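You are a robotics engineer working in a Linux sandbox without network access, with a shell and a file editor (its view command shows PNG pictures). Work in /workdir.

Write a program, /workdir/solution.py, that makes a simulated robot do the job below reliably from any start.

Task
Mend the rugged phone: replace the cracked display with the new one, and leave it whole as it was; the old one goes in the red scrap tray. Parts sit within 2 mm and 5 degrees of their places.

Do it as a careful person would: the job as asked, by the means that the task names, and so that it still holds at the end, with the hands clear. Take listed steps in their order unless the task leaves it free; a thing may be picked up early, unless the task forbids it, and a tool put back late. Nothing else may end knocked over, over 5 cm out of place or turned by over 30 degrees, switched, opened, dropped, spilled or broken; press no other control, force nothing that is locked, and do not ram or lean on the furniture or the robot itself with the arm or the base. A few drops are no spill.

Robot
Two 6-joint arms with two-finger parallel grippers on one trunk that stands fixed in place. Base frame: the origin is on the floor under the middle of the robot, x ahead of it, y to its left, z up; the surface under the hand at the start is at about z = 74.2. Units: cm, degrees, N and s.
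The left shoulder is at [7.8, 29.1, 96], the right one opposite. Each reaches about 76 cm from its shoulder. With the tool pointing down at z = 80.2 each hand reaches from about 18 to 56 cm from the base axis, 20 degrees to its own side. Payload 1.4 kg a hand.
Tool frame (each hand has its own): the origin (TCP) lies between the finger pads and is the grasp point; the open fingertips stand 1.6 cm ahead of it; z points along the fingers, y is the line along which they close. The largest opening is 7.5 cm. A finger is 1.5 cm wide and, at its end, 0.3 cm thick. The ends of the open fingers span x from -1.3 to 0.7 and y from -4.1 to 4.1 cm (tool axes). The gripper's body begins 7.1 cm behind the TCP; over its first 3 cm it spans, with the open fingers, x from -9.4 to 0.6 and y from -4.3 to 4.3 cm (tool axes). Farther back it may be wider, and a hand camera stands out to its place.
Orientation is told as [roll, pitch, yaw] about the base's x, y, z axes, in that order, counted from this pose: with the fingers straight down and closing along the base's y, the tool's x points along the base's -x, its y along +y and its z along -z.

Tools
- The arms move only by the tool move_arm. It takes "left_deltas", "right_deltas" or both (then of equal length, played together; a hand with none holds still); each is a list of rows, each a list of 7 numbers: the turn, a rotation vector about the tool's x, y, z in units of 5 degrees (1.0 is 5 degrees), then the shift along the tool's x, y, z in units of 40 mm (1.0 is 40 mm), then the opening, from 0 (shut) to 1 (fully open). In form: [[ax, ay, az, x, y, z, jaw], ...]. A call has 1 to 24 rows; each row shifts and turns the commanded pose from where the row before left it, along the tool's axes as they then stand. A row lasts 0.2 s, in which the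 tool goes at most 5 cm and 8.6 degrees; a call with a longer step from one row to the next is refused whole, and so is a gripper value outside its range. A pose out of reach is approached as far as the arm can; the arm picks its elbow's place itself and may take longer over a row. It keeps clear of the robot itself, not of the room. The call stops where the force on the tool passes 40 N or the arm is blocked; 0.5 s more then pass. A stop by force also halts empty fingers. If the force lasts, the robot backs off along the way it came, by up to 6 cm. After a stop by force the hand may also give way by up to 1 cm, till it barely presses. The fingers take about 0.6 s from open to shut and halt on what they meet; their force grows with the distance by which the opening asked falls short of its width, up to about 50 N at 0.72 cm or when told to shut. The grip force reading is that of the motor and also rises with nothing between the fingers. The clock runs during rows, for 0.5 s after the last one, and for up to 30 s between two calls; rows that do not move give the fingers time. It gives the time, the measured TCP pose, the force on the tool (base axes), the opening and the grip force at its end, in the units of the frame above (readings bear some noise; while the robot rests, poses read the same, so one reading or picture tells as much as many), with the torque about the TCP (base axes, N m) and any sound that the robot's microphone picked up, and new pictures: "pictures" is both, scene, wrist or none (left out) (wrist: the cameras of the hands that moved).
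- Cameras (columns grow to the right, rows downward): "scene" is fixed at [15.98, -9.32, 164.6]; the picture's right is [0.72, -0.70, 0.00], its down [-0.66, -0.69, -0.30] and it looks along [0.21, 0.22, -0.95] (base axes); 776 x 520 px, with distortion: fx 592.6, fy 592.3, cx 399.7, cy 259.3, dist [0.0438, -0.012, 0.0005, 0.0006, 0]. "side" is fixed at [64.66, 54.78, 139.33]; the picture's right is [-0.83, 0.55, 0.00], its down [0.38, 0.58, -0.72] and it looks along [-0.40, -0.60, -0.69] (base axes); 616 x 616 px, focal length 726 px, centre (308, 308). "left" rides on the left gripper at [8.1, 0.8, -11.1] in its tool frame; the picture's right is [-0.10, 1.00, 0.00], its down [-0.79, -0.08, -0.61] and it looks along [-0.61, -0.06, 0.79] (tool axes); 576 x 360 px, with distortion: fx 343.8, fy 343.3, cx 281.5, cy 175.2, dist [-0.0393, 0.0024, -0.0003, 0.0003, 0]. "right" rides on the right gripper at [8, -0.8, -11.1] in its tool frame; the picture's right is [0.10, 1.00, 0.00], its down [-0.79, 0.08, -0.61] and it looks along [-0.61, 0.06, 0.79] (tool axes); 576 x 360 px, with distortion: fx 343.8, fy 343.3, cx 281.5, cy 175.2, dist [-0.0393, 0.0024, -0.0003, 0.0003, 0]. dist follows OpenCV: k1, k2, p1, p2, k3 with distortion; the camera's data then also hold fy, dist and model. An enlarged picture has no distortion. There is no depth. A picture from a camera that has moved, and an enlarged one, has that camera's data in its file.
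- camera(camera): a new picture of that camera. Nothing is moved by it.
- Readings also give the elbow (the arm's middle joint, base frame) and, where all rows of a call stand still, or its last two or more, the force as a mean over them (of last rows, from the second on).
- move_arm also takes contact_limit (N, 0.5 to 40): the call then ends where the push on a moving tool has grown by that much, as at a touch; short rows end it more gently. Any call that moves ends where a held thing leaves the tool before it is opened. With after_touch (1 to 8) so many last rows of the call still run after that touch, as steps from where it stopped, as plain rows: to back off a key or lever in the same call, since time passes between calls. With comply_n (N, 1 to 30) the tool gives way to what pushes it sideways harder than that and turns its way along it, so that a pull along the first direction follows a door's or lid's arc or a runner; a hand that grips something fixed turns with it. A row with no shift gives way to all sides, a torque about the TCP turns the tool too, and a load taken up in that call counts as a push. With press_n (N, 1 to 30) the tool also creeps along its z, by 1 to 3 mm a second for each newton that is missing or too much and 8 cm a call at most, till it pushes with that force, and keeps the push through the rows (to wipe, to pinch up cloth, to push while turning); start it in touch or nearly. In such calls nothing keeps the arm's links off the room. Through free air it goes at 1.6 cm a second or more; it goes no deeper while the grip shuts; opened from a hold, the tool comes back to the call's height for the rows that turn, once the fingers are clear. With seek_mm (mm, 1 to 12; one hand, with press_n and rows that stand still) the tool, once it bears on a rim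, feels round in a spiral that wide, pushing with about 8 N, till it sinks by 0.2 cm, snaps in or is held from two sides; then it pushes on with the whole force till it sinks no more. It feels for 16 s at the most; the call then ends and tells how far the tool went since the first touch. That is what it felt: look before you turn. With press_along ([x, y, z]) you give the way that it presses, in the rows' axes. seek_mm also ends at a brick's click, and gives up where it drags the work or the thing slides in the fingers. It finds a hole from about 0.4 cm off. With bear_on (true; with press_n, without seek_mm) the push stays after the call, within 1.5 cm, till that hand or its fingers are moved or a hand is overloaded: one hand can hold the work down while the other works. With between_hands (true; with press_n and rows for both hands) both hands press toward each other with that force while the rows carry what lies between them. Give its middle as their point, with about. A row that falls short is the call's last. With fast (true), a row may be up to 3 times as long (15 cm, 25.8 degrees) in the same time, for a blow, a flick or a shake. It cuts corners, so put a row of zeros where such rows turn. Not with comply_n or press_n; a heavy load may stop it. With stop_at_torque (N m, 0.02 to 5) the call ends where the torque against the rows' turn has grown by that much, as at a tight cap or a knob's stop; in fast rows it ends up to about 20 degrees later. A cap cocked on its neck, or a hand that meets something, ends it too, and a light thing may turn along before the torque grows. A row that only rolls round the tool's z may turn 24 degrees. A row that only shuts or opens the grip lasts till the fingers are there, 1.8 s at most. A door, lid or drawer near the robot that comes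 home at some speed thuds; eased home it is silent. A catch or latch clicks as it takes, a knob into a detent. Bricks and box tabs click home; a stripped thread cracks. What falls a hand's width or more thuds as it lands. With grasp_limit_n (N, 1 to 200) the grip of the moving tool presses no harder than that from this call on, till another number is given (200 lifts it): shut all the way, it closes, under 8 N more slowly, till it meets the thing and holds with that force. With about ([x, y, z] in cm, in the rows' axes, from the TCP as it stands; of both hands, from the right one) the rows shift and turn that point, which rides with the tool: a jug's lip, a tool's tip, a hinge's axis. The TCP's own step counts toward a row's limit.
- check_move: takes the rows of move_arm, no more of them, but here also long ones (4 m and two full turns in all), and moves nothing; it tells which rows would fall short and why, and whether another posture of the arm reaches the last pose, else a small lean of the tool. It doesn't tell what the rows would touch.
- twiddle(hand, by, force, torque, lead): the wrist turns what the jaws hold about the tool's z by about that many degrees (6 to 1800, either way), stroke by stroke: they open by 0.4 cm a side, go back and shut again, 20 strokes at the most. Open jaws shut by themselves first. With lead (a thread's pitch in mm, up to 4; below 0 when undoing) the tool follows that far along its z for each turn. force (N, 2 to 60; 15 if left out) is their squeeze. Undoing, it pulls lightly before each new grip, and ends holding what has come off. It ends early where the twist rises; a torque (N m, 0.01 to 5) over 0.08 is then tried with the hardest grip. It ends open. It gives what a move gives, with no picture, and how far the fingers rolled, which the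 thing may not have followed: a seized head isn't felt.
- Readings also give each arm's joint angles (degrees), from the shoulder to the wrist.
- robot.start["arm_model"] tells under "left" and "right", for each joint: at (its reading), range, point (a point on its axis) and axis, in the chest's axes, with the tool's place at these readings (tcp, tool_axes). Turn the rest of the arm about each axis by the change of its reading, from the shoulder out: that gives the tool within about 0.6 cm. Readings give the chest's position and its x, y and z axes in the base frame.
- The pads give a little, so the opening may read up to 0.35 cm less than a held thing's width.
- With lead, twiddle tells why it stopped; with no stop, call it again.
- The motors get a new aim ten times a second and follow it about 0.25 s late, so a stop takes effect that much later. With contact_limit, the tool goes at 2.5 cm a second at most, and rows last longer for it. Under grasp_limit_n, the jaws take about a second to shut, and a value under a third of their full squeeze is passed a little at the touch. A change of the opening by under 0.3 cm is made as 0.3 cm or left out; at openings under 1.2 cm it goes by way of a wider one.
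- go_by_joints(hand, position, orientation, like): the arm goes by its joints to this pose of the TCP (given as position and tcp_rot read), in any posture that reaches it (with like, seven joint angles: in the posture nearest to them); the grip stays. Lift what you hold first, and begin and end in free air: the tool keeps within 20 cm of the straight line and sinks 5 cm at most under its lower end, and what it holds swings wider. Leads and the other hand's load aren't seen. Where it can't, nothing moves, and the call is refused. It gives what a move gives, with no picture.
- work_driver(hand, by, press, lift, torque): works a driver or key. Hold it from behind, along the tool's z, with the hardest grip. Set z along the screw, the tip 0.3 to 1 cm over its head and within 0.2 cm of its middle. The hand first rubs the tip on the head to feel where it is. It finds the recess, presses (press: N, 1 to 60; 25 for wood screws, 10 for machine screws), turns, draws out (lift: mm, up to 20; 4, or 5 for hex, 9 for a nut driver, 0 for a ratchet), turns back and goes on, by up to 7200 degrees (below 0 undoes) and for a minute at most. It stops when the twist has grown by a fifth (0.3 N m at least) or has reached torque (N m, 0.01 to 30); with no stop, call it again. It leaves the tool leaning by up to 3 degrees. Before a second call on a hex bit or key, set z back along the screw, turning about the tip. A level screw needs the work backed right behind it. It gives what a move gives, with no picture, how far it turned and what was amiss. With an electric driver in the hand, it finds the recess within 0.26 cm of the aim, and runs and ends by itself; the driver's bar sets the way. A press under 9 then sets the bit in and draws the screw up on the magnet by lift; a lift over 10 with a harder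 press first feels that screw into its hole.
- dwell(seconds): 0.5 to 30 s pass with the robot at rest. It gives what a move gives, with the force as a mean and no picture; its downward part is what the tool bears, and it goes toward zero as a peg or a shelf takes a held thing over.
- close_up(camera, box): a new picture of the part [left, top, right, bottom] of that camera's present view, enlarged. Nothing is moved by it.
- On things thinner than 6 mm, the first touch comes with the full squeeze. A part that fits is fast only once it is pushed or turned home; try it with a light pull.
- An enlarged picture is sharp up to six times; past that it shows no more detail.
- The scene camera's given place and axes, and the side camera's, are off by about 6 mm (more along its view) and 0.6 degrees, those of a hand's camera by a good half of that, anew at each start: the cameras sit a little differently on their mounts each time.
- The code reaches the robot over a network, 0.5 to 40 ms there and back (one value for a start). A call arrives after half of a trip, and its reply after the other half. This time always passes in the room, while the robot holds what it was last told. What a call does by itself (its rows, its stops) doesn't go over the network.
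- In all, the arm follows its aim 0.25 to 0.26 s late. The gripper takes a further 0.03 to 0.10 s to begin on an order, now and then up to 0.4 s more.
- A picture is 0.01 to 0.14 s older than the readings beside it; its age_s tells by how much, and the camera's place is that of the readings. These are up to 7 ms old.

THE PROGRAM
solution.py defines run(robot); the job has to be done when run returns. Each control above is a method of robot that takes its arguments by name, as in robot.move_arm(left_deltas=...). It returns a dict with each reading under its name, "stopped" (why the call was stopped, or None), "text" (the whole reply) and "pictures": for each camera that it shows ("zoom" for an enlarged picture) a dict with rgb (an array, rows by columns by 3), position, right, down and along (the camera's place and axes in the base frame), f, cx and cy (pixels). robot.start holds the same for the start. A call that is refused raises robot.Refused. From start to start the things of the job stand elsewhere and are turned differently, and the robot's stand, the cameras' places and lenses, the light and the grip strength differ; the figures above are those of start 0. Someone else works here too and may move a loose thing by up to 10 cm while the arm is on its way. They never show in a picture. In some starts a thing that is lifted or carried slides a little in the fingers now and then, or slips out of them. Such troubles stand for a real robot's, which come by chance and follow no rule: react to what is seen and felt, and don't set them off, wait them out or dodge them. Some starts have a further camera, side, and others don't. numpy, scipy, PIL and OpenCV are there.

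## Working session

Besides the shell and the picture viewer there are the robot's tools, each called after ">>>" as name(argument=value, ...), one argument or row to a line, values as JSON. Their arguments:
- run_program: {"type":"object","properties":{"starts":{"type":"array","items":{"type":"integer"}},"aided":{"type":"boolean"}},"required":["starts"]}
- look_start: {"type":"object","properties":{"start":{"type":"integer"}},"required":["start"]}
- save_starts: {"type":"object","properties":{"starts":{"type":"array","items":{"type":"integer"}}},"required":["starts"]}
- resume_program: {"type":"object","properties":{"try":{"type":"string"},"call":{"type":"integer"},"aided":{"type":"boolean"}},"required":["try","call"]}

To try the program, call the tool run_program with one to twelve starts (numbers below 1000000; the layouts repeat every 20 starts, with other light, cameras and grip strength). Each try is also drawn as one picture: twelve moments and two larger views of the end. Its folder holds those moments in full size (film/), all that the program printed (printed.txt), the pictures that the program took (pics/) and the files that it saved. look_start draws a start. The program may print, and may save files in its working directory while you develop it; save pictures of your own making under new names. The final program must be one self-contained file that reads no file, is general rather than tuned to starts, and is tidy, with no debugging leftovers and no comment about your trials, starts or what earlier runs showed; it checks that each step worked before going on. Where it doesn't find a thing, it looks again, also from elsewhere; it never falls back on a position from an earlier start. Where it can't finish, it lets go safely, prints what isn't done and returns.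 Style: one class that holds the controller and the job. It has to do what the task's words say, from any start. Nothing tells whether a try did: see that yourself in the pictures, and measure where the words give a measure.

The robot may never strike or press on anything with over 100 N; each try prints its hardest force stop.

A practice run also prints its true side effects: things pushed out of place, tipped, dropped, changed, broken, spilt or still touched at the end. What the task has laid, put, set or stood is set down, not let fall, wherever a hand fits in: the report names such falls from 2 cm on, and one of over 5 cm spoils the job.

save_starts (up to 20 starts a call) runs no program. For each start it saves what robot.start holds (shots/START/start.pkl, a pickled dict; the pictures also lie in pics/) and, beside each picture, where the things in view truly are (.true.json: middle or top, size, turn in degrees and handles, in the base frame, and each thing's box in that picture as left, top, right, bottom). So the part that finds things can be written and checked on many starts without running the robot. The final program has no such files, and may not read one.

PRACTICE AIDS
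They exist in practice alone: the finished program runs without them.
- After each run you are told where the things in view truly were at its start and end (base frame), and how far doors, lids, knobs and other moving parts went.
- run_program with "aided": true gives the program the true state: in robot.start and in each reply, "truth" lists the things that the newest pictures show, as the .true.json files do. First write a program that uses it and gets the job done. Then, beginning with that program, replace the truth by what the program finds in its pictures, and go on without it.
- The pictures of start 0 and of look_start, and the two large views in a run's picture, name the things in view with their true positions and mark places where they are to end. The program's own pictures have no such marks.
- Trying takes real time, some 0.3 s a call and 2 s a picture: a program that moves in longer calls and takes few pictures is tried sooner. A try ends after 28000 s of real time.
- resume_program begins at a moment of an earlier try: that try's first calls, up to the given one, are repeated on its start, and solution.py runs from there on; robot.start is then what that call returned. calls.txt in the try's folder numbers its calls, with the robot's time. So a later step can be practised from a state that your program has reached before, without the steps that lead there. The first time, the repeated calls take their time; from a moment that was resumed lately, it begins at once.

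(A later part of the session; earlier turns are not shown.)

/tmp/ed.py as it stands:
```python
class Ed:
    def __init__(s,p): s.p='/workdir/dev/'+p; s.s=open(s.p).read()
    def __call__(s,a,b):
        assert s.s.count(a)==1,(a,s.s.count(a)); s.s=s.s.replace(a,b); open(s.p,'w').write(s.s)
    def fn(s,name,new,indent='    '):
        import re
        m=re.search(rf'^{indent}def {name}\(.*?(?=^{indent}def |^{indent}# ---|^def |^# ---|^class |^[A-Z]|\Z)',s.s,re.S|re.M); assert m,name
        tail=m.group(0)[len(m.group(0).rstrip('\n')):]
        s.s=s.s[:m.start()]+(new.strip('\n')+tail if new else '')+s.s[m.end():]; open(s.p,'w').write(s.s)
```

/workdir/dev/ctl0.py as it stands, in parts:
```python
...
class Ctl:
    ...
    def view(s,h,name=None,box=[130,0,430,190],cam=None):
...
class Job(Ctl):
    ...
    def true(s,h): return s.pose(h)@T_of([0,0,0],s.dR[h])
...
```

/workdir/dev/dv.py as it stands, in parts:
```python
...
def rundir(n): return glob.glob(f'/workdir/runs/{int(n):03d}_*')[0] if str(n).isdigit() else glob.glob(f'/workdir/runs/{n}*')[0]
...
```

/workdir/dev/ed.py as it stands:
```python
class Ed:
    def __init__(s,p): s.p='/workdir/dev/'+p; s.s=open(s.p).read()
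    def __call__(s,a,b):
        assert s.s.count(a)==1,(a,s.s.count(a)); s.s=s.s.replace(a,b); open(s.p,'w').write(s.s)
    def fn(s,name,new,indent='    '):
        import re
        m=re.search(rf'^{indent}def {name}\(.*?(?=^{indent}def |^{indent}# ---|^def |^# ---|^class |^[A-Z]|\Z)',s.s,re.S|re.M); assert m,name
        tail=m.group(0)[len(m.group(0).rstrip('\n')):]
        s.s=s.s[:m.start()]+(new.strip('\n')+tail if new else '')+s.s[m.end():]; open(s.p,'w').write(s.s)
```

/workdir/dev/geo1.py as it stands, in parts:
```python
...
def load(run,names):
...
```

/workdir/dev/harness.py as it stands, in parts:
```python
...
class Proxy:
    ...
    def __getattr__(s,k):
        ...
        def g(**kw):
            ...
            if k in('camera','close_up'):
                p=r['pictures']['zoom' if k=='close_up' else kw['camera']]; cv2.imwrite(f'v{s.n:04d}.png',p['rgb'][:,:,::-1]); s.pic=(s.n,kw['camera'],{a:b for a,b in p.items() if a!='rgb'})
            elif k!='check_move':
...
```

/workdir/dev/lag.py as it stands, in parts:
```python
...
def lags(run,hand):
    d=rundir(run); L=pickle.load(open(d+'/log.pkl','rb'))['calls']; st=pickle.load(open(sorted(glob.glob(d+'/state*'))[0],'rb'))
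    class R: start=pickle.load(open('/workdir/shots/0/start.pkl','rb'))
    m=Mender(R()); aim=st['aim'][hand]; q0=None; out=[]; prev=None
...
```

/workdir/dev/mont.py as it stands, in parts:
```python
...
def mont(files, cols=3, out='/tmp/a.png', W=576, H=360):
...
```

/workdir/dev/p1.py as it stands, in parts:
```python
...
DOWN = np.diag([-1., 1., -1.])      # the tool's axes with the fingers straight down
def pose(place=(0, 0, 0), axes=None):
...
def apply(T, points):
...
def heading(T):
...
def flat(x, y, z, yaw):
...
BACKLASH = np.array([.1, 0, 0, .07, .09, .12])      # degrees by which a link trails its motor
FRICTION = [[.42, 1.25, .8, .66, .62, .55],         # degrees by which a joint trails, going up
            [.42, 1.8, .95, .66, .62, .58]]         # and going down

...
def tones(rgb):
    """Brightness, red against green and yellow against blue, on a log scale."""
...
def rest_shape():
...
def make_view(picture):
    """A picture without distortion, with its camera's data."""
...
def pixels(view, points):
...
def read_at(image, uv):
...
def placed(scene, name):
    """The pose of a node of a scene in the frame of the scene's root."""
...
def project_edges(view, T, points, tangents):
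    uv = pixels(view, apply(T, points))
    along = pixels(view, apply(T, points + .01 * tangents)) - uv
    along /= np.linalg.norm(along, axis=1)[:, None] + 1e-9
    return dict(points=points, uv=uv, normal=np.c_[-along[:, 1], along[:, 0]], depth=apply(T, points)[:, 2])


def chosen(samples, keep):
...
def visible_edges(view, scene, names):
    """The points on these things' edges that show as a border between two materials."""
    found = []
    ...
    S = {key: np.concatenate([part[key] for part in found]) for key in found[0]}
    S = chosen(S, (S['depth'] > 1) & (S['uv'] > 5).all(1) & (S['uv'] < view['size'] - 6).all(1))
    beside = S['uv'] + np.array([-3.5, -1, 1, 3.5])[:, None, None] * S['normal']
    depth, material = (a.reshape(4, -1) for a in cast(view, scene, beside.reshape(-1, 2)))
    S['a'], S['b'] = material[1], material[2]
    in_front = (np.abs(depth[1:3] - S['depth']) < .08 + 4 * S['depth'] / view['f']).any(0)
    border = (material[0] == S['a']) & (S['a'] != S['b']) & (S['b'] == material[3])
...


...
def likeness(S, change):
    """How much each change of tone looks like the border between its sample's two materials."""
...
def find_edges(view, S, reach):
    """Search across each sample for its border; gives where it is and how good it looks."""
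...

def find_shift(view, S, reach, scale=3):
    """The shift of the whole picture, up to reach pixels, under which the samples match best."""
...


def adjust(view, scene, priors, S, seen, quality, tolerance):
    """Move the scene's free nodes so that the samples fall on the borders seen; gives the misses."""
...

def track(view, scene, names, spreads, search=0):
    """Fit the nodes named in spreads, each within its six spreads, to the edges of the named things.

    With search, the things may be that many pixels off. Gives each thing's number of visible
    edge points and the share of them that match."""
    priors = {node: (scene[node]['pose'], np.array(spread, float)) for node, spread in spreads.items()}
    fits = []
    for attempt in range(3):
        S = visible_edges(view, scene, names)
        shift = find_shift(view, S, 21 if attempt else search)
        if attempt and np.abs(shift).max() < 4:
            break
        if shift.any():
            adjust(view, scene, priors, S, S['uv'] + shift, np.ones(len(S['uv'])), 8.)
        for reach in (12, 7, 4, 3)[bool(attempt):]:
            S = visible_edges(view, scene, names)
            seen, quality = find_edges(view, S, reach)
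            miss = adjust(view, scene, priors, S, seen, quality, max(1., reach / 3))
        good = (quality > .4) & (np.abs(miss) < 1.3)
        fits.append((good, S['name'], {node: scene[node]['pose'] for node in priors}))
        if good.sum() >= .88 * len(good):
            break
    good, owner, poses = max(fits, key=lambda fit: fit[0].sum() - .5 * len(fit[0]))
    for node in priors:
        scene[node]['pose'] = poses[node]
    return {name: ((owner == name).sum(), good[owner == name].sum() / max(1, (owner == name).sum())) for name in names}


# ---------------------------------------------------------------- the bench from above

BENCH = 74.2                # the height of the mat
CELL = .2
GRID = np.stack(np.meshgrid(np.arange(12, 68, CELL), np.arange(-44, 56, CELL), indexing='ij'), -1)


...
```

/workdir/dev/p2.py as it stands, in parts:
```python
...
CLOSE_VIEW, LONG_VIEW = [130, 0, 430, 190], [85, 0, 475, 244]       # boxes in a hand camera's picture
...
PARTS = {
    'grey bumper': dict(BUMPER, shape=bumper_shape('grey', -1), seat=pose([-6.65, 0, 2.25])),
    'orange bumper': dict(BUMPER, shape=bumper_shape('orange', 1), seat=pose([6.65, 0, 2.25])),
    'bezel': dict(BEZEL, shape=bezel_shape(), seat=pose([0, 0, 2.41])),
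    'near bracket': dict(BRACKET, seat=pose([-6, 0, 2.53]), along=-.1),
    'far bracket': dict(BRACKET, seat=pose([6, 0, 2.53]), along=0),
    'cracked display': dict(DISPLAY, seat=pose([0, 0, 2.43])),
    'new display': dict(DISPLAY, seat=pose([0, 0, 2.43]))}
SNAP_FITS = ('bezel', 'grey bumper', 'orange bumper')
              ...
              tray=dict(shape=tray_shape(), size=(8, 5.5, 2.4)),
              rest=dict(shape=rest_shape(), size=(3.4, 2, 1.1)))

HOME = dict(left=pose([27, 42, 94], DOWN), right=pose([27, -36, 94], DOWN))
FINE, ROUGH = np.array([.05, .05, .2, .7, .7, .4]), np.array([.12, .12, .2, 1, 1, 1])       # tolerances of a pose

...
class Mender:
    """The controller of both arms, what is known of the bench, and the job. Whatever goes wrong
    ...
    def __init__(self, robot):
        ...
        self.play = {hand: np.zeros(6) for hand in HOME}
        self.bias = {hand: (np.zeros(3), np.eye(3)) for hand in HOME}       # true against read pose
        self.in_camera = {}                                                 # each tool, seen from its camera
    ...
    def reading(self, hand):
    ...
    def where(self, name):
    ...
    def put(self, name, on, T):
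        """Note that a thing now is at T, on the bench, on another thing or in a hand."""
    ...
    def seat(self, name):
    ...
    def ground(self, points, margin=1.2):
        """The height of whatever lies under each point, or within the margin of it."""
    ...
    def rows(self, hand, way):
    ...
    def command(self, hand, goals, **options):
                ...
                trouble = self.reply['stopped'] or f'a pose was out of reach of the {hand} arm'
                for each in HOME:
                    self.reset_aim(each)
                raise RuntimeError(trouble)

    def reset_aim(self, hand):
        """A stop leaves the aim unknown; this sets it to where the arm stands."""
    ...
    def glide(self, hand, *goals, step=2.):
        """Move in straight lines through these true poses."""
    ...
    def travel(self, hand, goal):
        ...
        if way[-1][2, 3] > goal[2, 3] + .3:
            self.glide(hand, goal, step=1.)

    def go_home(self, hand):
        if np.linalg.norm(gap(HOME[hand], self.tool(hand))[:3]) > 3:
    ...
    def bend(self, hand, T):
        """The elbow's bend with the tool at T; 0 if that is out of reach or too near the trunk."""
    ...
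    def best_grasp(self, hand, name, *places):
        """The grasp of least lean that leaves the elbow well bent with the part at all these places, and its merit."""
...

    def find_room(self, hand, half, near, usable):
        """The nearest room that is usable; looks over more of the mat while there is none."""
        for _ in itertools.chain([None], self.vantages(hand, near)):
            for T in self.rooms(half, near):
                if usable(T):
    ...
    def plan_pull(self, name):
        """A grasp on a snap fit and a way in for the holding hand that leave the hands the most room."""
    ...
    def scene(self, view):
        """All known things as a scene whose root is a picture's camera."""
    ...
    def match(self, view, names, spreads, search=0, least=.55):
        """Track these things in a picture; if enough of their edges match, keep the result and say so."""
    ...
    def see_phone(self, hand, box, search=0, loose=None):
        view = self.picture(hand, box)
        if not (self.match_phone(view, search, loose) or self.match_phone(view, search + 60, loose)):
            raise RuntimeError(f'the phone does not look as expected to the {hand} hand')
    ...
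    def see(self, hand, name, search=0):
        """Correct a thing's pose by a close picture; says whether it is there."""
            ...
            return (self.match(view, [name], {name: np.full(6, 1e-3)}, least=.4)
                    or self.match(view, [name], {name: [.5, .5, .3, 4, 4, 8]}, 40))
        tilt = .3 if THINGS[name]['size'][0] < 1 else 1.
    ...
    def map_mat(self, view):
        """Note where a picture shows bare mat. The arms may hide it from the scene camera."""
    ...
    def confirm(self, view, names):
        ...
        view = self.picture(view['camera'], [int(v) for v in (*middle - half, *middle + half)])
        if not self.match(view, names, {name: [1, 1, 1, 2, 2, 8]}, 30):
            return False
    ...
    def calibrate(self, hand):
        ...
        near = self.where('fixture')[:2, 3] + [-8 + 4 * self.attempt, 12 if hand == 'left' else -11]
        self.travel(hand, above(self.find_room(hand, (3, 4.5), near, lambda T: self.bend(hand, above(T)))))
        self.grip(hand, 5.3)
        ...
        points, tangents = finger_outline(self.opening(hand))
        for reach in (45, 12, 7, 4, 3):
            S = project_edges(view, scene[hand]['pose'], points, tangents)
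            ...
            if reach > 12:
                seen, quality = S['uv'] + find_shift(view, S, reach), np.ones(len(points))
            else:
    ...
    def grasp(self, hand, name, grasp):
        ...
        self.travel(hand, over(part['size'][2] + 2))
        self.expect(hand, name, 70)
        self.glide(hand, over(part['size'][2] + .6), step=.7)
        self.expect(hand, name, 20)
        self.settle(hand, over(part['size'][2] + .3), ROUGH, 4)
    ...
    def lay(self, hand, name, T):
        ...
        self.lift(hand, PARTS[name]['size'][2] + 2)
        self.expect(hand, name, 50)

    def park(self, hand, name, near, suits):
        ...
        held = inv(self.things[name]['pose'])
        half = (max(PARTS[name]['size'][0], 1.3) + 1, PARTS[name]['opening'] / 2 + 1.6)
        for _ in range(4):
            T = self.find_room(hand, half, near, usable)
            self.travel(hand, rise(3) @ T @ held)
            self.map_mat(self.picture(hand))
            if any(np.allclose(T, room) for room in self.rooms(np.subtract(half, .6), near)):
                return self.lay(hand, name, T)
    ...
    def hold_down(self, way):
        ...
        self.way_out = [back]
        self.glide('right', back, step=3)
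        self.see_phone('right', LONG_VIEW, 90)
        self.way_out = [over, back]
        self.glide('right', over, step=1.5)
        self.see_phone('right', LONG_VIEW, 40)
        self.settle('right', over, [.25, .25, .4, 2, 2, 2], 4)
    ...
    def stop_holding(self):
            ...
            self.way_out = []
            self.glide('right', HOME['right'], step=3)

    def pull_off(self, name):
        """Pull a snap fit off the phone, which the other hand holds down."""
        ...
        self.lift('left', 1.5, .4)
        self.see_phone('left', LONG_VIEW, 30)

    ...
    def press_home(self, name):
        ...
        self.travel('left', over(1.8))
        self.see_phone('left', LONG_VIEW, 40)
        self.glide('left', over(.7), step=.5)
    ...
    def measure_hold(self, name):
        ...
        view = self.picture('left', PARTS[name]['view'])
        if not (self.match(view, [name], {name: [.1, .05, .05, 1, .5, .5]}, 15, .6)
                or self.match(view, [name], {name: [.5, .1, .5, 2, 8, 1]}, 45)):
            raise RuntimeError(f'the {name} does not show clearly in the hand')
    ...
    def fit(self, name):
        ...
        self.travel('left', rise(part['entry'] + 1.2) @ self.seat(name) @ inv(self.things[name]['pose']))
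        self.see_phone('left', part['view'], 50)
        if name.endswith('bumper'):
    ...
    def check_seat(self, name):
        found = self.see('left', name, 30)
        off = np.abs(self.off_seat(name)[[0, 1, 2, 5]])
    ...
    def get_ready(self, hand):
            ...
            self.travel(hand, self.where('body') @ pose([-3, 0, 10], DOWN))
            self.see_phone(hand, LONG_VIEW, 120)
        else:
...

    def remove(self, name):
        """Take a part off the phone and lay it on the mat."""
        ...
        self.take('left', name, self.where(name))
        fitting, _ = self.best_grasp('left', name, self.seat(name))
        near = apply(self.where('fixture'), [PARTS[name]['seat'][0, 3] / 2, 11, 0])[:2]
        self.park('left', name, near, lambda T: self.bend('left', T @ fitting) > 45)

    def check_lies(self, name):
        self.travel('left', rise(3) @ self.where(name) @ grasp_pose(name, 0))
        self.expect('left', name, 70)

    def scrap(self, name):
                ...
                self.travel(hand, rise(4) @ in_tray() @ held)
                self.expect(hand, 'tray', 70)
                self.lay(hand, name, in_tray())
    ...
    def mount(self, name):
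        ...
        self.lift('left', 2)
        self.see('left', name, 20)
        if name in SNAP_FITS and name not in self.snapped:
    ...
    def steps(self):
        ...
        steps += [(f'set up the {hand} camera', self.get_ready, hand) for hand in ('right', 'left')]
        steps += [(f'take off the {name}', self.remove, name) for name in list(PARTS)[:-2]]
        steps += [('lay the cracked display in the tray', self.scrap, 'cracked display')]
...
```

```bash
cd /workdir/dev; cat >> dv.py <<'E'
def mender(run,call):
    class R:
        start=pickle.load(open('/workdir/shots/0/start.pkl','rb'))
        def check_move(s,**k): return dict(text='ok')
    m=Mender(R()); m.__dict__.update(pickle.load(open(rundir(run)+f'/state{call:04d}.pkl','rb'))); return m
def freemap(m):
    pts=np.dstack([GRID,np.full(GRID.shape[:2],BENCH)]); g=m.ground(pts,0)>BENCH
    im=np.zeros(m.free.shape+(3,),np.uint8); im[m.free]=(90,160,90); im[g,2]=255
    im=cv2.resize(im[::-1,::-1],None,fx=1.5,fy=1.5,interpolation=0)
    for x in range(20,68,10): cv2.putText(im,str(x),(0,int((68-x)*7.5)),0,.4,(255,255,255),1)
    for y in range(-40,56,10): cv2.putText(im,str(y),(int((56-y)*7.5),415),0,.4,(255,255,255),1)
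    return im
E
rm -f /tmp/a.png; python3 -c "
from dv import *
mont([freemap(mender(34,18)),freemap(mender(36,404))],2,W=750,H=420)"
```

```text
(no output)
```

View /tmp/a.png

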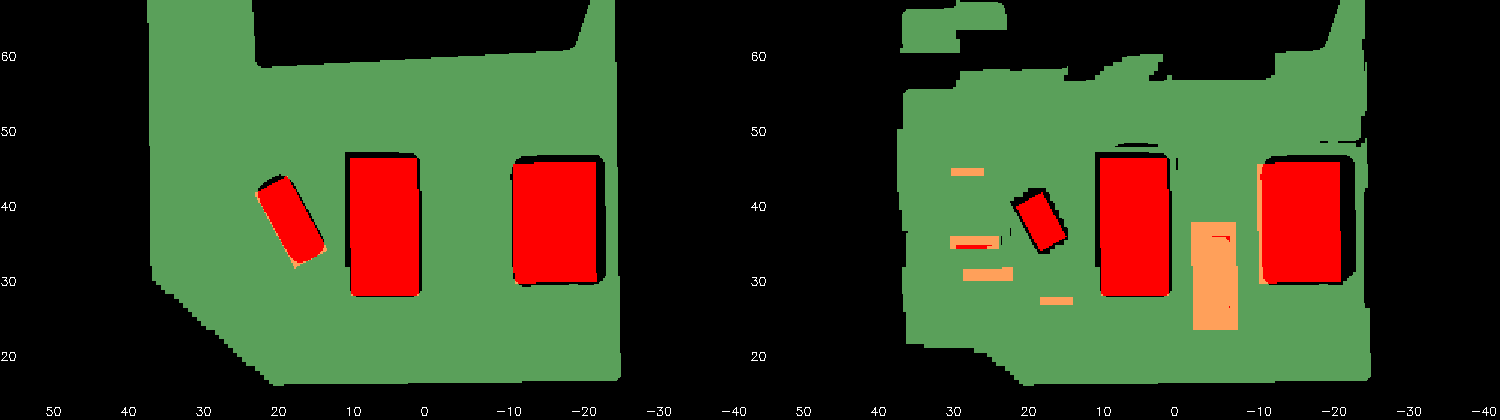

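```bash
cd /workdir/dev; cat > /tmp/t6.py <<'E'
import sys,json; sys.path.insert(0,'/workdir/dev')
from dv import *
ims=[]
for s in range(20):
    class R:
        start=pickle.load(open(f'/workdir/shots/{s}/start.pkl','rb'))
        def check_move(s,**k): return dict(text='ok')
    m=Mender(R()); th={}
    for f in glob.glob(f'/workdir/shots/{s}/pics/*.true.json'):
        for t in json.load(open(f))['things']: th[t['name']]=t
    def P(n,z): t=th[n]; return flat(*t['centre'][:2],z,(t['yaw']+180)%180-90)
    m.put('fixture','bench',P('rugged phone body',BENCH)); m.put('body','fixture',m.where('fixture'))
    m.put('tray','bench',m.where('fixture')@pose([0,-22.5,0]))
    if 'new display' in th: m.put('new display','bench',P('new display',BENCH+1.1))
    v=dict(make_view(R.start['pictures']['scene']),camera='scene'); m.map_mat(v)
    im=freemap(m); cv2.putText(im,str(s),(700,30),0,1,(0,255,255),2); ims.append(im)
    pickle.dump((m.things,m.free),open(f'/tmp/lay{s}.pkl','wb'))
mont(ims,4,W=500,H=280)
E
rm -f /tmp/a.png; python3 /tmp/t6.py
```

```text
(no output)
```

View /tmp/a.png

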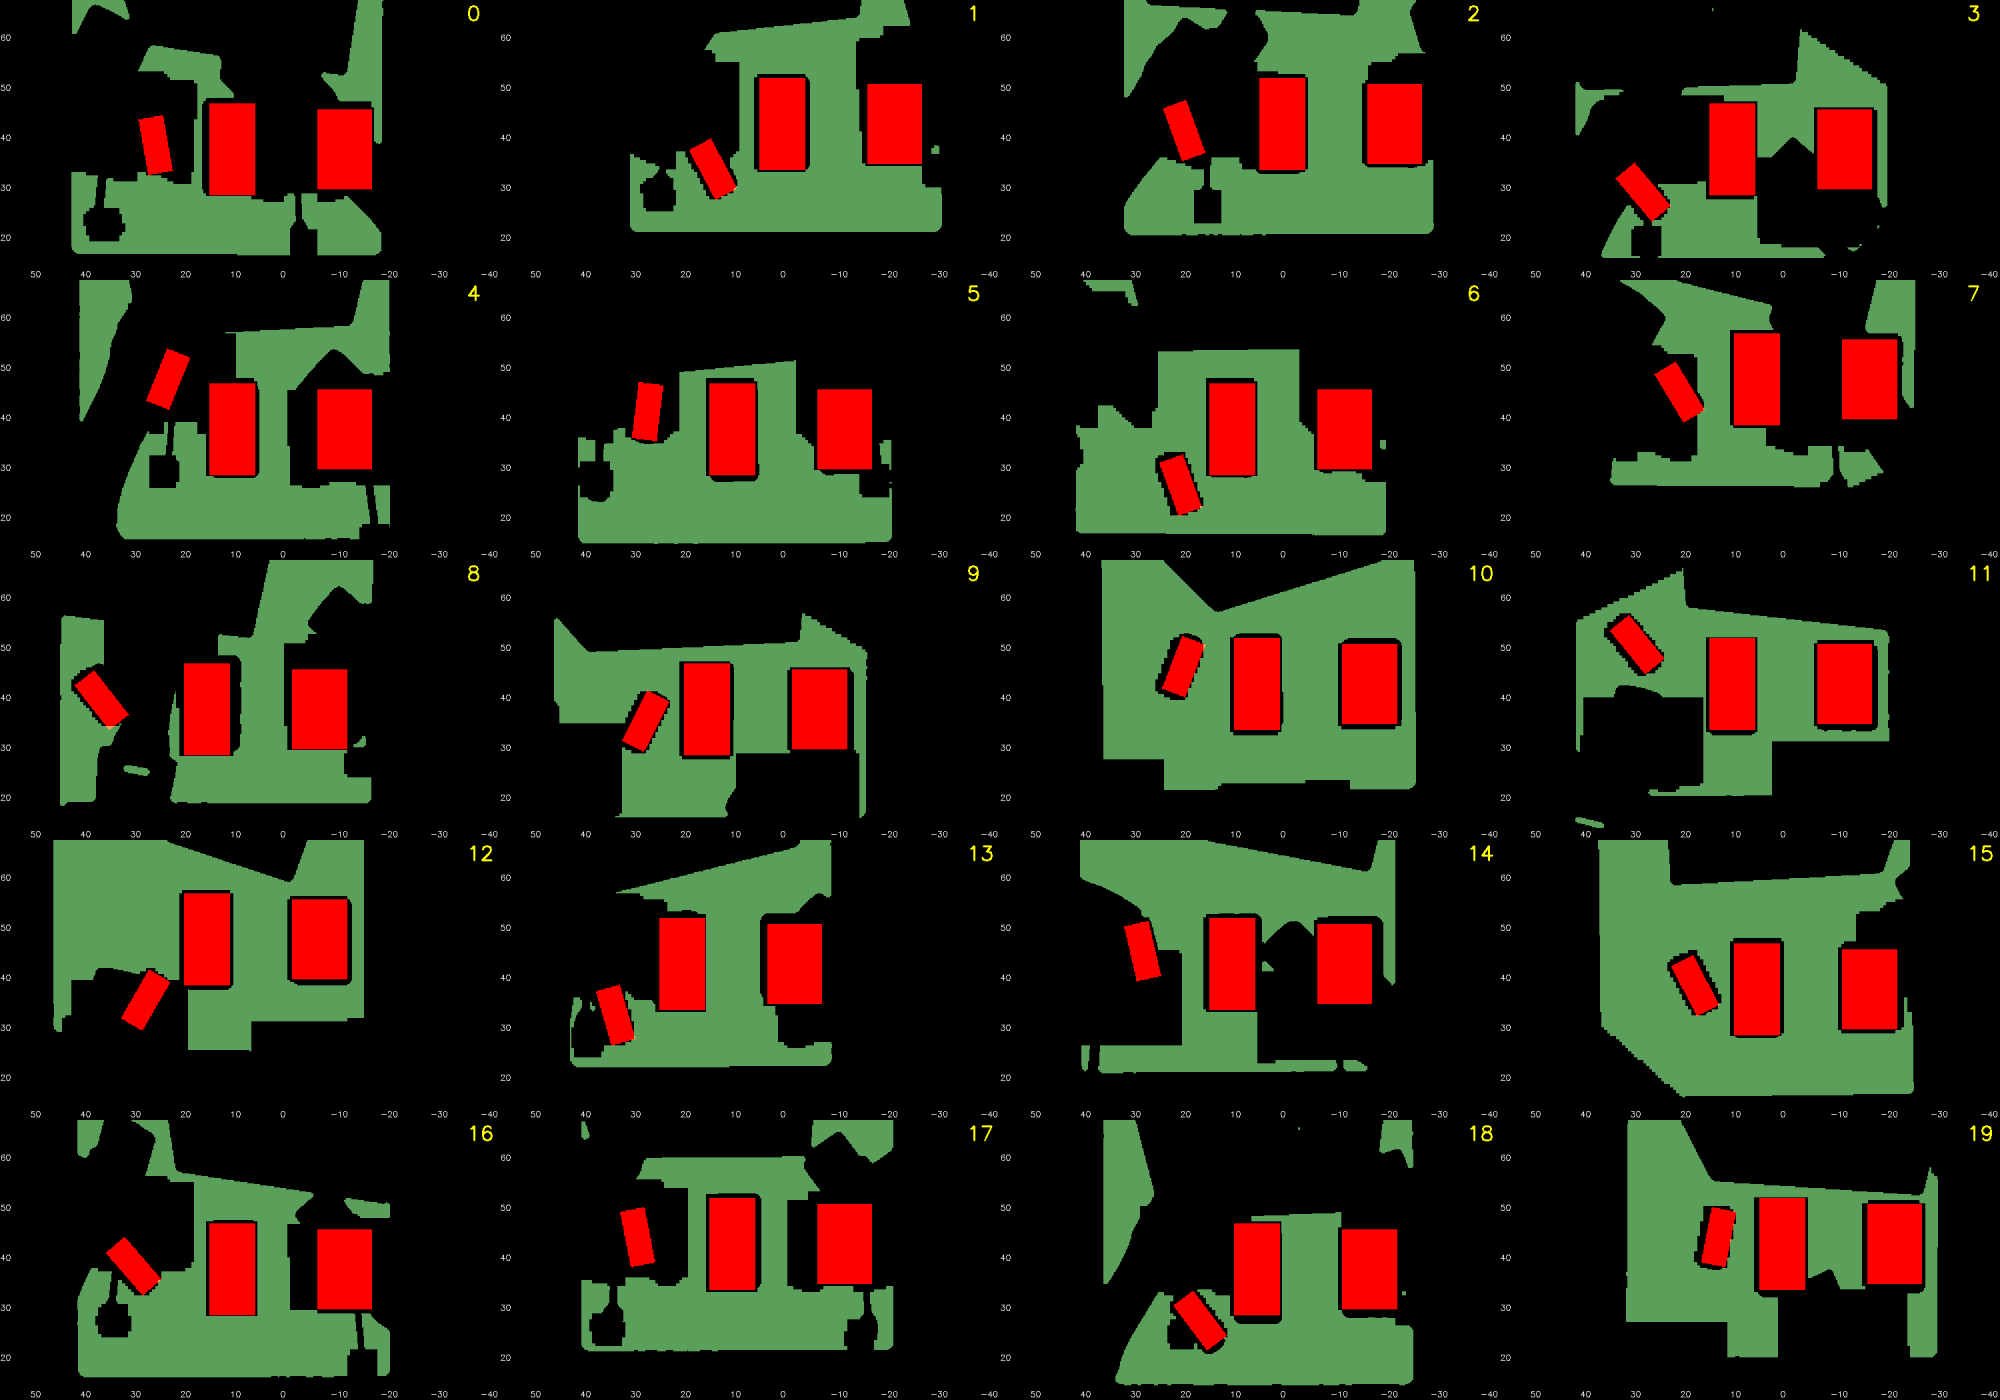

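```bash
cd /workdir; python3 - <<'E'
import sys,re; sys.path.insert(0,'/workdir/dev')
from ed import Ed
e=Ed('p1.py')
e("""FRICTION = [[.42, 1.25, .8, .66, .62, .55],         # degrees by which a joint trails, going up
            [.42, 1.8, .95, .66, .62, .58]]         # and going down""",
"""FRICTION = [[.46, 1.35, .85, .66, .66, .6],         # degrees by which a joint trails, going up
            [.46, 1.85, 1.1, .68, .72, .62]]        # and going down""")
e("""    uv = pixels(view, apply(T, points))
    along = pixels(view, apply(T, points + .01 * tangents)) - uv
    along /= np.linalg.norm(along, axis=1)[:, None] + 1e-9
    return dict(points=points, uv=uv, normal=np.c_[-along[:, 1], along[:, 0]], depth=apply(T, points)[:, 2])""",
"""    uv = pixels(view, apply(T, points))
    along = pixels(view, apply(T, points + .01 * tangents)) - uv
    along /= np.linalg.norm(along, axis=1)[:, None] + 1e-9
    return dict(points=points, at=apply(T, points), uv=uv, normal=np.c_[-along[:, 1], along[:, 0]],
                lengthwise=np.abs(tangents[:, 0]) > np.abs(tangents[:, 1]))""")
e("""    S = chosen(S, (S['depth'] > 1) & (S['uv'] > 5).all(1) & (S['uv'] < view['size'] - 6).all(1))
""","""    S = chosen(S, (S['at'][:, 2] > 1) & (S['uv'] > 5).all(1) & (S['uv'] < view['size'] - 6).all(1))
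""")
e("""(np.abs(depth[1:3] - S['depth']) < .08 + 4 * S['depth'] / view['f']).any(0)""","""(np.abs(depth[1:3] - S['at'][:, 2]) < .08 + 4 * S['at'][:, 2] / view['f']).any(0)""")
e.fn('find_shift','''
def find_shifts(view, S, axes, reach, scale=3):
    """The few shifts along the first two of these axes, up to reach, under which the samples match best.
    Lengthwise and crosswise edges count alike, however many there are of each."""
    if not len(S['uv']):
        return []
    small = cv2.resize(view['rgb'], None, fx=1 / scale, fy=1 / scale, interpolation=cv2.INTER_AREA)
    small = cv2.GaussianBlur(tones(small), (0, 0), .7)
    step = max(scale * np.median(S['at'][:, 2]) / view['f'], reach / 30)
    grid = np.arange(-(reach // step), reach // step + 1) * step
    shifts = np.stack(np.meshgrid(grid, grid), -1).reshape(-1, 2) @ axes[:, :2].T
    groups = [np.flatnonzero(S['lengthwise'] == kind) for kind in (False, True)]
    S = chosen(S, np.concatenate([rows[::len(rows) // 80 + 1] for rows in groups]))
    uv = pixels(view, S['at'][:, None] + shifts)
    sides = [read_at(small, (uv + k * S['normal'][:, None] + .5) / scale - .5) for k in (-4, 4)]
    inside = ((uv > 0) & (uv < view['size'])).all(-1)
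    score = np.where(inside, likeness(S, sides[1] - sides[0]), .2).mean(0)
    distance = np.linalg.norm(shifts, axis=1)
    score *= 1 - .15 * (distance / reach) ** 2
    best = []
    for _ in range(3):
        best.append(shifts[score.argmax()])
        score[np.linalg.norm(shifts - best[-1], axis=1) < 4 * step] = 0
    return best
''','')
e.fn('track','''
def track(view, scene, names, spreads, search=0):
    """Fit the nodes named in spreads, each within its six spreads, to the edges of the named things.

    The things may be as far off as search. Gives each thing's number of visible edge points and the
    share of them that match."""
    def fit(start, shift):
        for node in priors:
            scene[node]['pose'] = start[node]
        if shift.any():
            S = visible_edges(view, scene, names)
            adjust(view, scene, priors, S, pixels(view, S['at'] + shift), np.ones(len(S['uv'])), 8.)
        for reach in (12, 7, 4, 3):
            S = visible_edges(view, scene, names)
            seen, quality = find_edges(view, S, reach)
            miss = adjust(view, scene, priors, S, seen, quality, max(1., reach / 3))
        good = (quality > .4) & (np.abs(miss) < 1.3)
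        shares = [good[S['lengthwise'] == kind].sum() / ((S['lengthwise'] == kind).sum() + 3) for kind in (False, True)]
        return np.mean(shares), good, S['name'], {node: scene[node]['pose'] for node in priors}

    priors = {node: (scene[node]['pose'], np.array(spread, float)) for node, spread in spreads.items()}
    best = (0, np.zeros(0, bool), np.zeros(0, str), {node: scene[node]['pose'] for node in priors})
    for reach in (search, max(search, .6)):
        start, axes = best[3], placed(scene, names[0])[:3, :3]
        for shift in find_shifts(view, visible_edges(view, scene, names), axes, reach) if reach else [np.zeros(3)]:
            if best[0] < .82:
                best = max(best, fit(start, shift), key=lambda result: result[0])
        for node in priors:
            scene[node]['pose'] = best[3][node]
        if best[0] >= .82:
            break
    _, good, owner, _ = best
    return {name: ((owner == name).sum(), good[owner == name].sum() / max(1, (owner == name).sum())) for name in names}
''','')
e=Ed('p2.py')
e("""        for reach in (45, 12, 7, 4, 3):""","""        for reach in (40, 12, 7, 4, 3):""")
e("""                seen, quality = S['uv'] + find_shift(view, S, reach), np.ones(len(points))""",
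"""                shift = find_shifts(view, S, np.eye(3), .9)[0]
                seen, quality = pixels(view, S['at'] + shift), np.ones(len(points))""")
s=e.s
for a,b in [("search + 60, loose","search + 1.8, loose"),("{name: [.5, .5, .3, 4, 4, 8]}, 40))","{name: [.5, .5, .3, 4, 4, 8]}, 1.2, .7))"),("[1, 1, 1, 2, 2, 8]}, 30)","[1, 1, 1, 2, 2, 8]}, 1.5)"),
 ("self.expect(hand, name, 70)","self.expect(hand, name, 2)"),("self.expect(hand, name, 20)","self.expect(hand, name, .6)"),("self.expect(hand, name, 50)","self.expect(hand, name, 1.3)"),
 ("self.see_phone('right', LONG_VIEW, 90)","self.see_phone('right', LONG_VIEW, 3)"),("self.see_phone('right', LONG_VIEW, 40)","self.see_phone('right', LONG_VIEW, 1.2)"),
 ("self.see_phone('left', LONG_VIEW, 30)","self.see_phone('left', LONG_VIEW, 1)"),("self.see_phone('left', LONG_VIEW, 40)","self.see_phone('left', LONG_VIEW, 1.2)"),
 ("[.1, .05, .05, 1, .5, .5]}, 15, .6)","[.1, .05, .05, 1, .5, .5]}, .4, .6)"),("[.5, .1, .5, 2, 8, 1]}, 45)","[.5, .1, .5, 2, 8, 1]}, 1.2)"),
 ("part['view'], 50)","part['view'], 1.5)"),("self.see('left', name, 30)","self.see('left', name, .8)"),("self.see_phone(hand, LONG_VIEW, 120)","self.see_phone(hand, LONG_VIEW, 4)"),
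 ("self.expect('left', name, 70)","self.expect('left', name, 2)"),("self.expect(hand, 'tray', 70)","self.expect(hand, 'tray', 2.5)"),("self.see('left', name, 20)","self.see('left', name, .6)")]:
    e(a,b)
e("""                for each in HOME:
                    self.reset_aim(each)
""","""                for each in HOME:
                    self.set_aim(each, self.reading(each))
""")
e.fn('reset_aim','''
    def set_aim(self, hand, T):
        """Set the aim outright: rows only add to it, so that it drifts, and a stop leaves it unknown."""
        self.aim[hand] = T
        angles = Rotation.from_matrix(T[:3, :3] @ DOWN).as_euler('xyz', degrees=True)
        try:
            self.reply = self.robot.go_by_joints(hand=hand, position=T[:3, 3].tolist(), orientation=angles.tolist(),
                                                 like=self.reply[hand + '_joint angles'])
        except self.robot.Refused:
            pass
''')
e("""            self.glide(hand, goal, step=1.)
""","""            self.glide(hand, goal, step=1.)
        self.set_aim(hand, self.aim[hand])
""")
e("""            self.glide('right', HOME['right'], step=3)
""","""            self.glide('right', HOME['right'], step=3)
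            self.bias['right'] = NO_BIAS
""")
e("""        self.bias = {hand: (np.zeros(3), np.eye(3)) for hand in HOME}       # true against read pose""","""        self.bias = {hand: NO_BIAS for hand in HOME}                        # true against read pose""")
e("""FINE, ROUGH =""","""NO_BIAS = (np.zeros(3), np.eye(3))
FINE, ROUGH =""")
e("""        self.glide('right', back, step=3)
""","""        self.glide('right', back, step=3)
        self.set_aim('right', self.aim['right'])
""")
e("""              rest=dict(shape=rest_shape(), size=(3.4, 2, 1.1)))""","""              rest=dict(shape=rest_shape(), size=(3.4, 2, 1.1)),
              reserve=dict(shape=[], size=(7.6, 5, .01)))      # mat that is kept free for the bezel""")
e.fn('rooms','''
    def rooms(self, name, near, margin=1.):
        """Poses on the mat with bare mat around them for a part and the fingers, the nearest first."""
        half = np.array([max(PARTS[name]['size'][0], 1.6), PARTS[name]['opening'] / 2 + .4]) + margin
        points = np.dstack([GRID, np.full(GRID.shape[:2], BENCH)])
        bare = self.free & (self.ground(points, .6) == BENCH)
        fits = cv2.erode(bare.astype(np.uint8), np.ones((2 * half / CELL).astype(int) | 1))[::3, ::3] > 0
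        places = points[::3, ::3][fits]
        places = places[places[:, 0] + half[0] < self.where('fixture')[0, 3] + 10]
        order = np.argsort(np.linalg.norm(places[:, :2] - near, axis=1))
        return [flat(*place, heading(self.where('fixture'))) for place in places[order]]
''')
e("""    def find_room(self, hand, half, near, usable):""","""    def find_room(self, hand, name, near, usable):""")
e("for T in self.rooms(half, near):","for T in self.rooms(name, near):")
e("self.find_room(hand, (3, 4.5), near,","self.find_room(hand, 'grey bumper', near,")
e("""        half = (max(PARTS[name]['size'][0], 1.3) + 1, PARTS[name]['opening'] / 2 + 1.6)
""","")
e("self.find_room(hand, half, near, usable)","self.find_room(hand, name, near, usable)")
e("self.rooms(np.subtract(half, .6), near)","self.rooms(name, near, .4)")
e("""        fitting, _ = self.best_grasp('left', name, self.seat(name))
        near = apply(self.where('fixture'), [PARTS[name]['seat'][0, 3] / 2, 11, 0])[:2]
        self.park('left', name, near, lambda T: self.bend('left', T @ fitting) > 45)
""","""        if name == 'bezel':
            self.things.pop('reserve', None)
        self.park('left', name, *self.parking(name))
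""")
e("""    def remove(self, name):""","""    def parking(self, name):
        \"\"\"Where a part that is to go back on had best wait, and a test of whether it can be fetched from a place.\"\"\"
        grasp, _ = self.best_grasp('left', name, self.seat(name))
        near = apply(self.where('fixture'), [PARTS[name]['seat'][0, 3] / 2, 11, 0])[:2]
        return near, lambda T: self.bend('left', T @ grasp) > 45 and self.bend('left', T @ pose([10, 0, 0]) @ grasp) * (name == 'bezel') >= 0

    def keep_room(self):
        self.put('reserve', 'bench', self.find_room('left', 'bezel', *self.parking('bezel')))

    def remove(self, name):""")
e(" and self.bend('left', T @ pose([10, 0, 0]) @ grasp) * (name == 'bezel') >= 0","")
e("""        steps += [(f'take off the {name}'""","""        steps += [('find room for the bezel', self.keep_room)]
        steps += [(f'take off the {name}'""")
E
cat > /tmp/t7.py <<'E'
import sys,json,time; sys.path.insert(0,'/workdir/dev')
from dv import *
ims=[]; cache={}
for s in map(int,sys.argv[1:] or range(20)):
    class R:
        start=pickle.load(open(f'/workdir/shots/{s}/start.pkl','rb'))
        def check_move(s,**k): return dict(text='ok')
    m=Mender(R()); m.things,_=pickle.load(open(f'/tmp/lay{s}.pkl','rb')); P=m.where('fixture')[:2,3]
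    m.free=((GRID>P+[-21.5,-29.5])&(GRID<P+[12,31.5])).all(-1); m.vantages=lambda *a:[]
    for n in list(PARTS)[:-1]: m.put(n,'body',m.seat(n))
    out=[]
    try:
        m.keep_room(); out.append(m.where('reserve')[:2,3]-P)
        for n in list(PARTS)[:-2]:
            key=(n,tuple(P))
            if key not in cache: cache[key]=m.plan_pull(n)[0] if n in SNAP_FITS else m.best_grasp('left',n,m.where(n))[0]
            held=cache[key]
            if n=='bezel': m.things.pop('reserve'); out.append(f'G{held[0,3]:.0f}')
            near,suits=m.parking(n); t0=time.time()
            T=m.find_room('left',n,near,lambda T:suits(T) and m.bend('left',T@held)>42); m.put(n,'bench',T); out.append((T[:2,3]-P).round()); 
            if time.time()-t0>1: out.append(f'{time.time()-t0:.0f}s')
    except RuntimeError as e: out.append(str(e))
    print(s,P,*out,flush=True); im=freemap(m); cv2.putText(im,str(s),(700,30),0,1,(0,255,255),2); ims.append(im)
mont(ims,4,W=500,H=280)
E
rm -f /tmp/a.png; python3 /tmp/t7.py
```

```text
0 [38.   9.5] [-0.2 24.5] [ -3. -10.] 1s [-9. 11.] G6 [-0. 25.] [-13.  11.] [-11.  19.]
1 [43.  -0.5] [ 0.2 24.9] [ 1. 11.] [ 5. 11.] G-6 [ 0. 25.] [-12.   4.] [-11.  23.]
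2 [43.  -0.5] [ -6.4 -10.5] [-0. 11.] [ 4. 11.] G-6 there is no room on the mat
3 [38.   9.5] [ -0.2 -10.3] [-3. 11.] [ 3. 11.] G6 [ -1. -10.] [ 1. 19.] [ 5. 19.]
4 [38.   9.5] [-5.  10.7] [-3. 22.] [ 2. 22.] G6 [-5. 11.] [-7. 19.] [ 6. 23.]
5 [38.   9.5] [-11.   10.7] [-6. 22.] [ 6. 25.] G6 [-11.  11.] [-0. 10.] [ 2. 25.]
6 [38.   9.5] [-0.2 20.9] [ -3. -10.] [-12.  20.] G6 [-0. 21.] [-1. 11.] [ 3. 11.]
7 [48.   4.5] [-9.6 24.7] [-13.  11.] [ 6. 10.] G-6 [-8. 26.] [-13.   3.] [ 7. 19.]
8 [38.  14.5] [-9.8 10.5] [ 3. 11.] [ 7. 11.] G6 [-10.  11.] [-8. 18.] [-6. 26.]
9 [38.  14.5] [-0.2 23.1] [ -3. -10.] 1s [-12.  11.] G6 [-0. 23.] [-11.  20.] [-13.   3.]
10 [43.   4.5] [-11.8  10.9] [-5. 22.] [ 7. 23.] G-6 [ -1. -11.] [-6. 10.] [-10.  11.]
11 [43.   9.5] [-5.8 10.7] [-3. 22.] [ 1. 25.] G-6 [  0. -10.] [-3. 11.] [ 1. 10.]
12 [48.  14.5] [ 1.8 17.7] [-10.  21.] [-13.   2.] G6 [ 2. 18.] [-2. 10.] [ 3. 10.]
13 [43.  19.5] [ 0.2 23.5] [-0. 11.] [ 4. 11.] G6 [ 0. 24.] [-12.   4.] [-11.  22.]
14 [43.   9.5] [-11.8  10.7] [-7. 22.] [-2. 26.] G-6 [  0. -10.] [-6. 11.] [ 4. 10.]
15 [38.   4.5] [-5.6 21.7] [ 6. 24.] [-9. 11.] G6 [-6. 22.] [-13.  11.] [-13.   3.]
16 [38.   9.5] [-12.2  10.7] [ 4. 11.] [-9. 22.] G6 [-12.  11.] [-13.   3.] [-5. 26.]
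17 [43.   9.5] [-12.4  10.7] [ 4. 11.] [-8. 22.] G-6 [  0. -10.] [-3. 10.] [-7. 11.]
18 [38.   4.5] [ 1.6 22.3] [-0. 11.] [ 4. 11.] G6 [ 2. 22.] [-12.  21.] [-13.   1.]
19 [43.  -0.5] [ 0.2 22.5] [-8. 11.] [ -1. -10.] G-6 [ 0. 23.] [-12.  11.] [-11.  20.]
```

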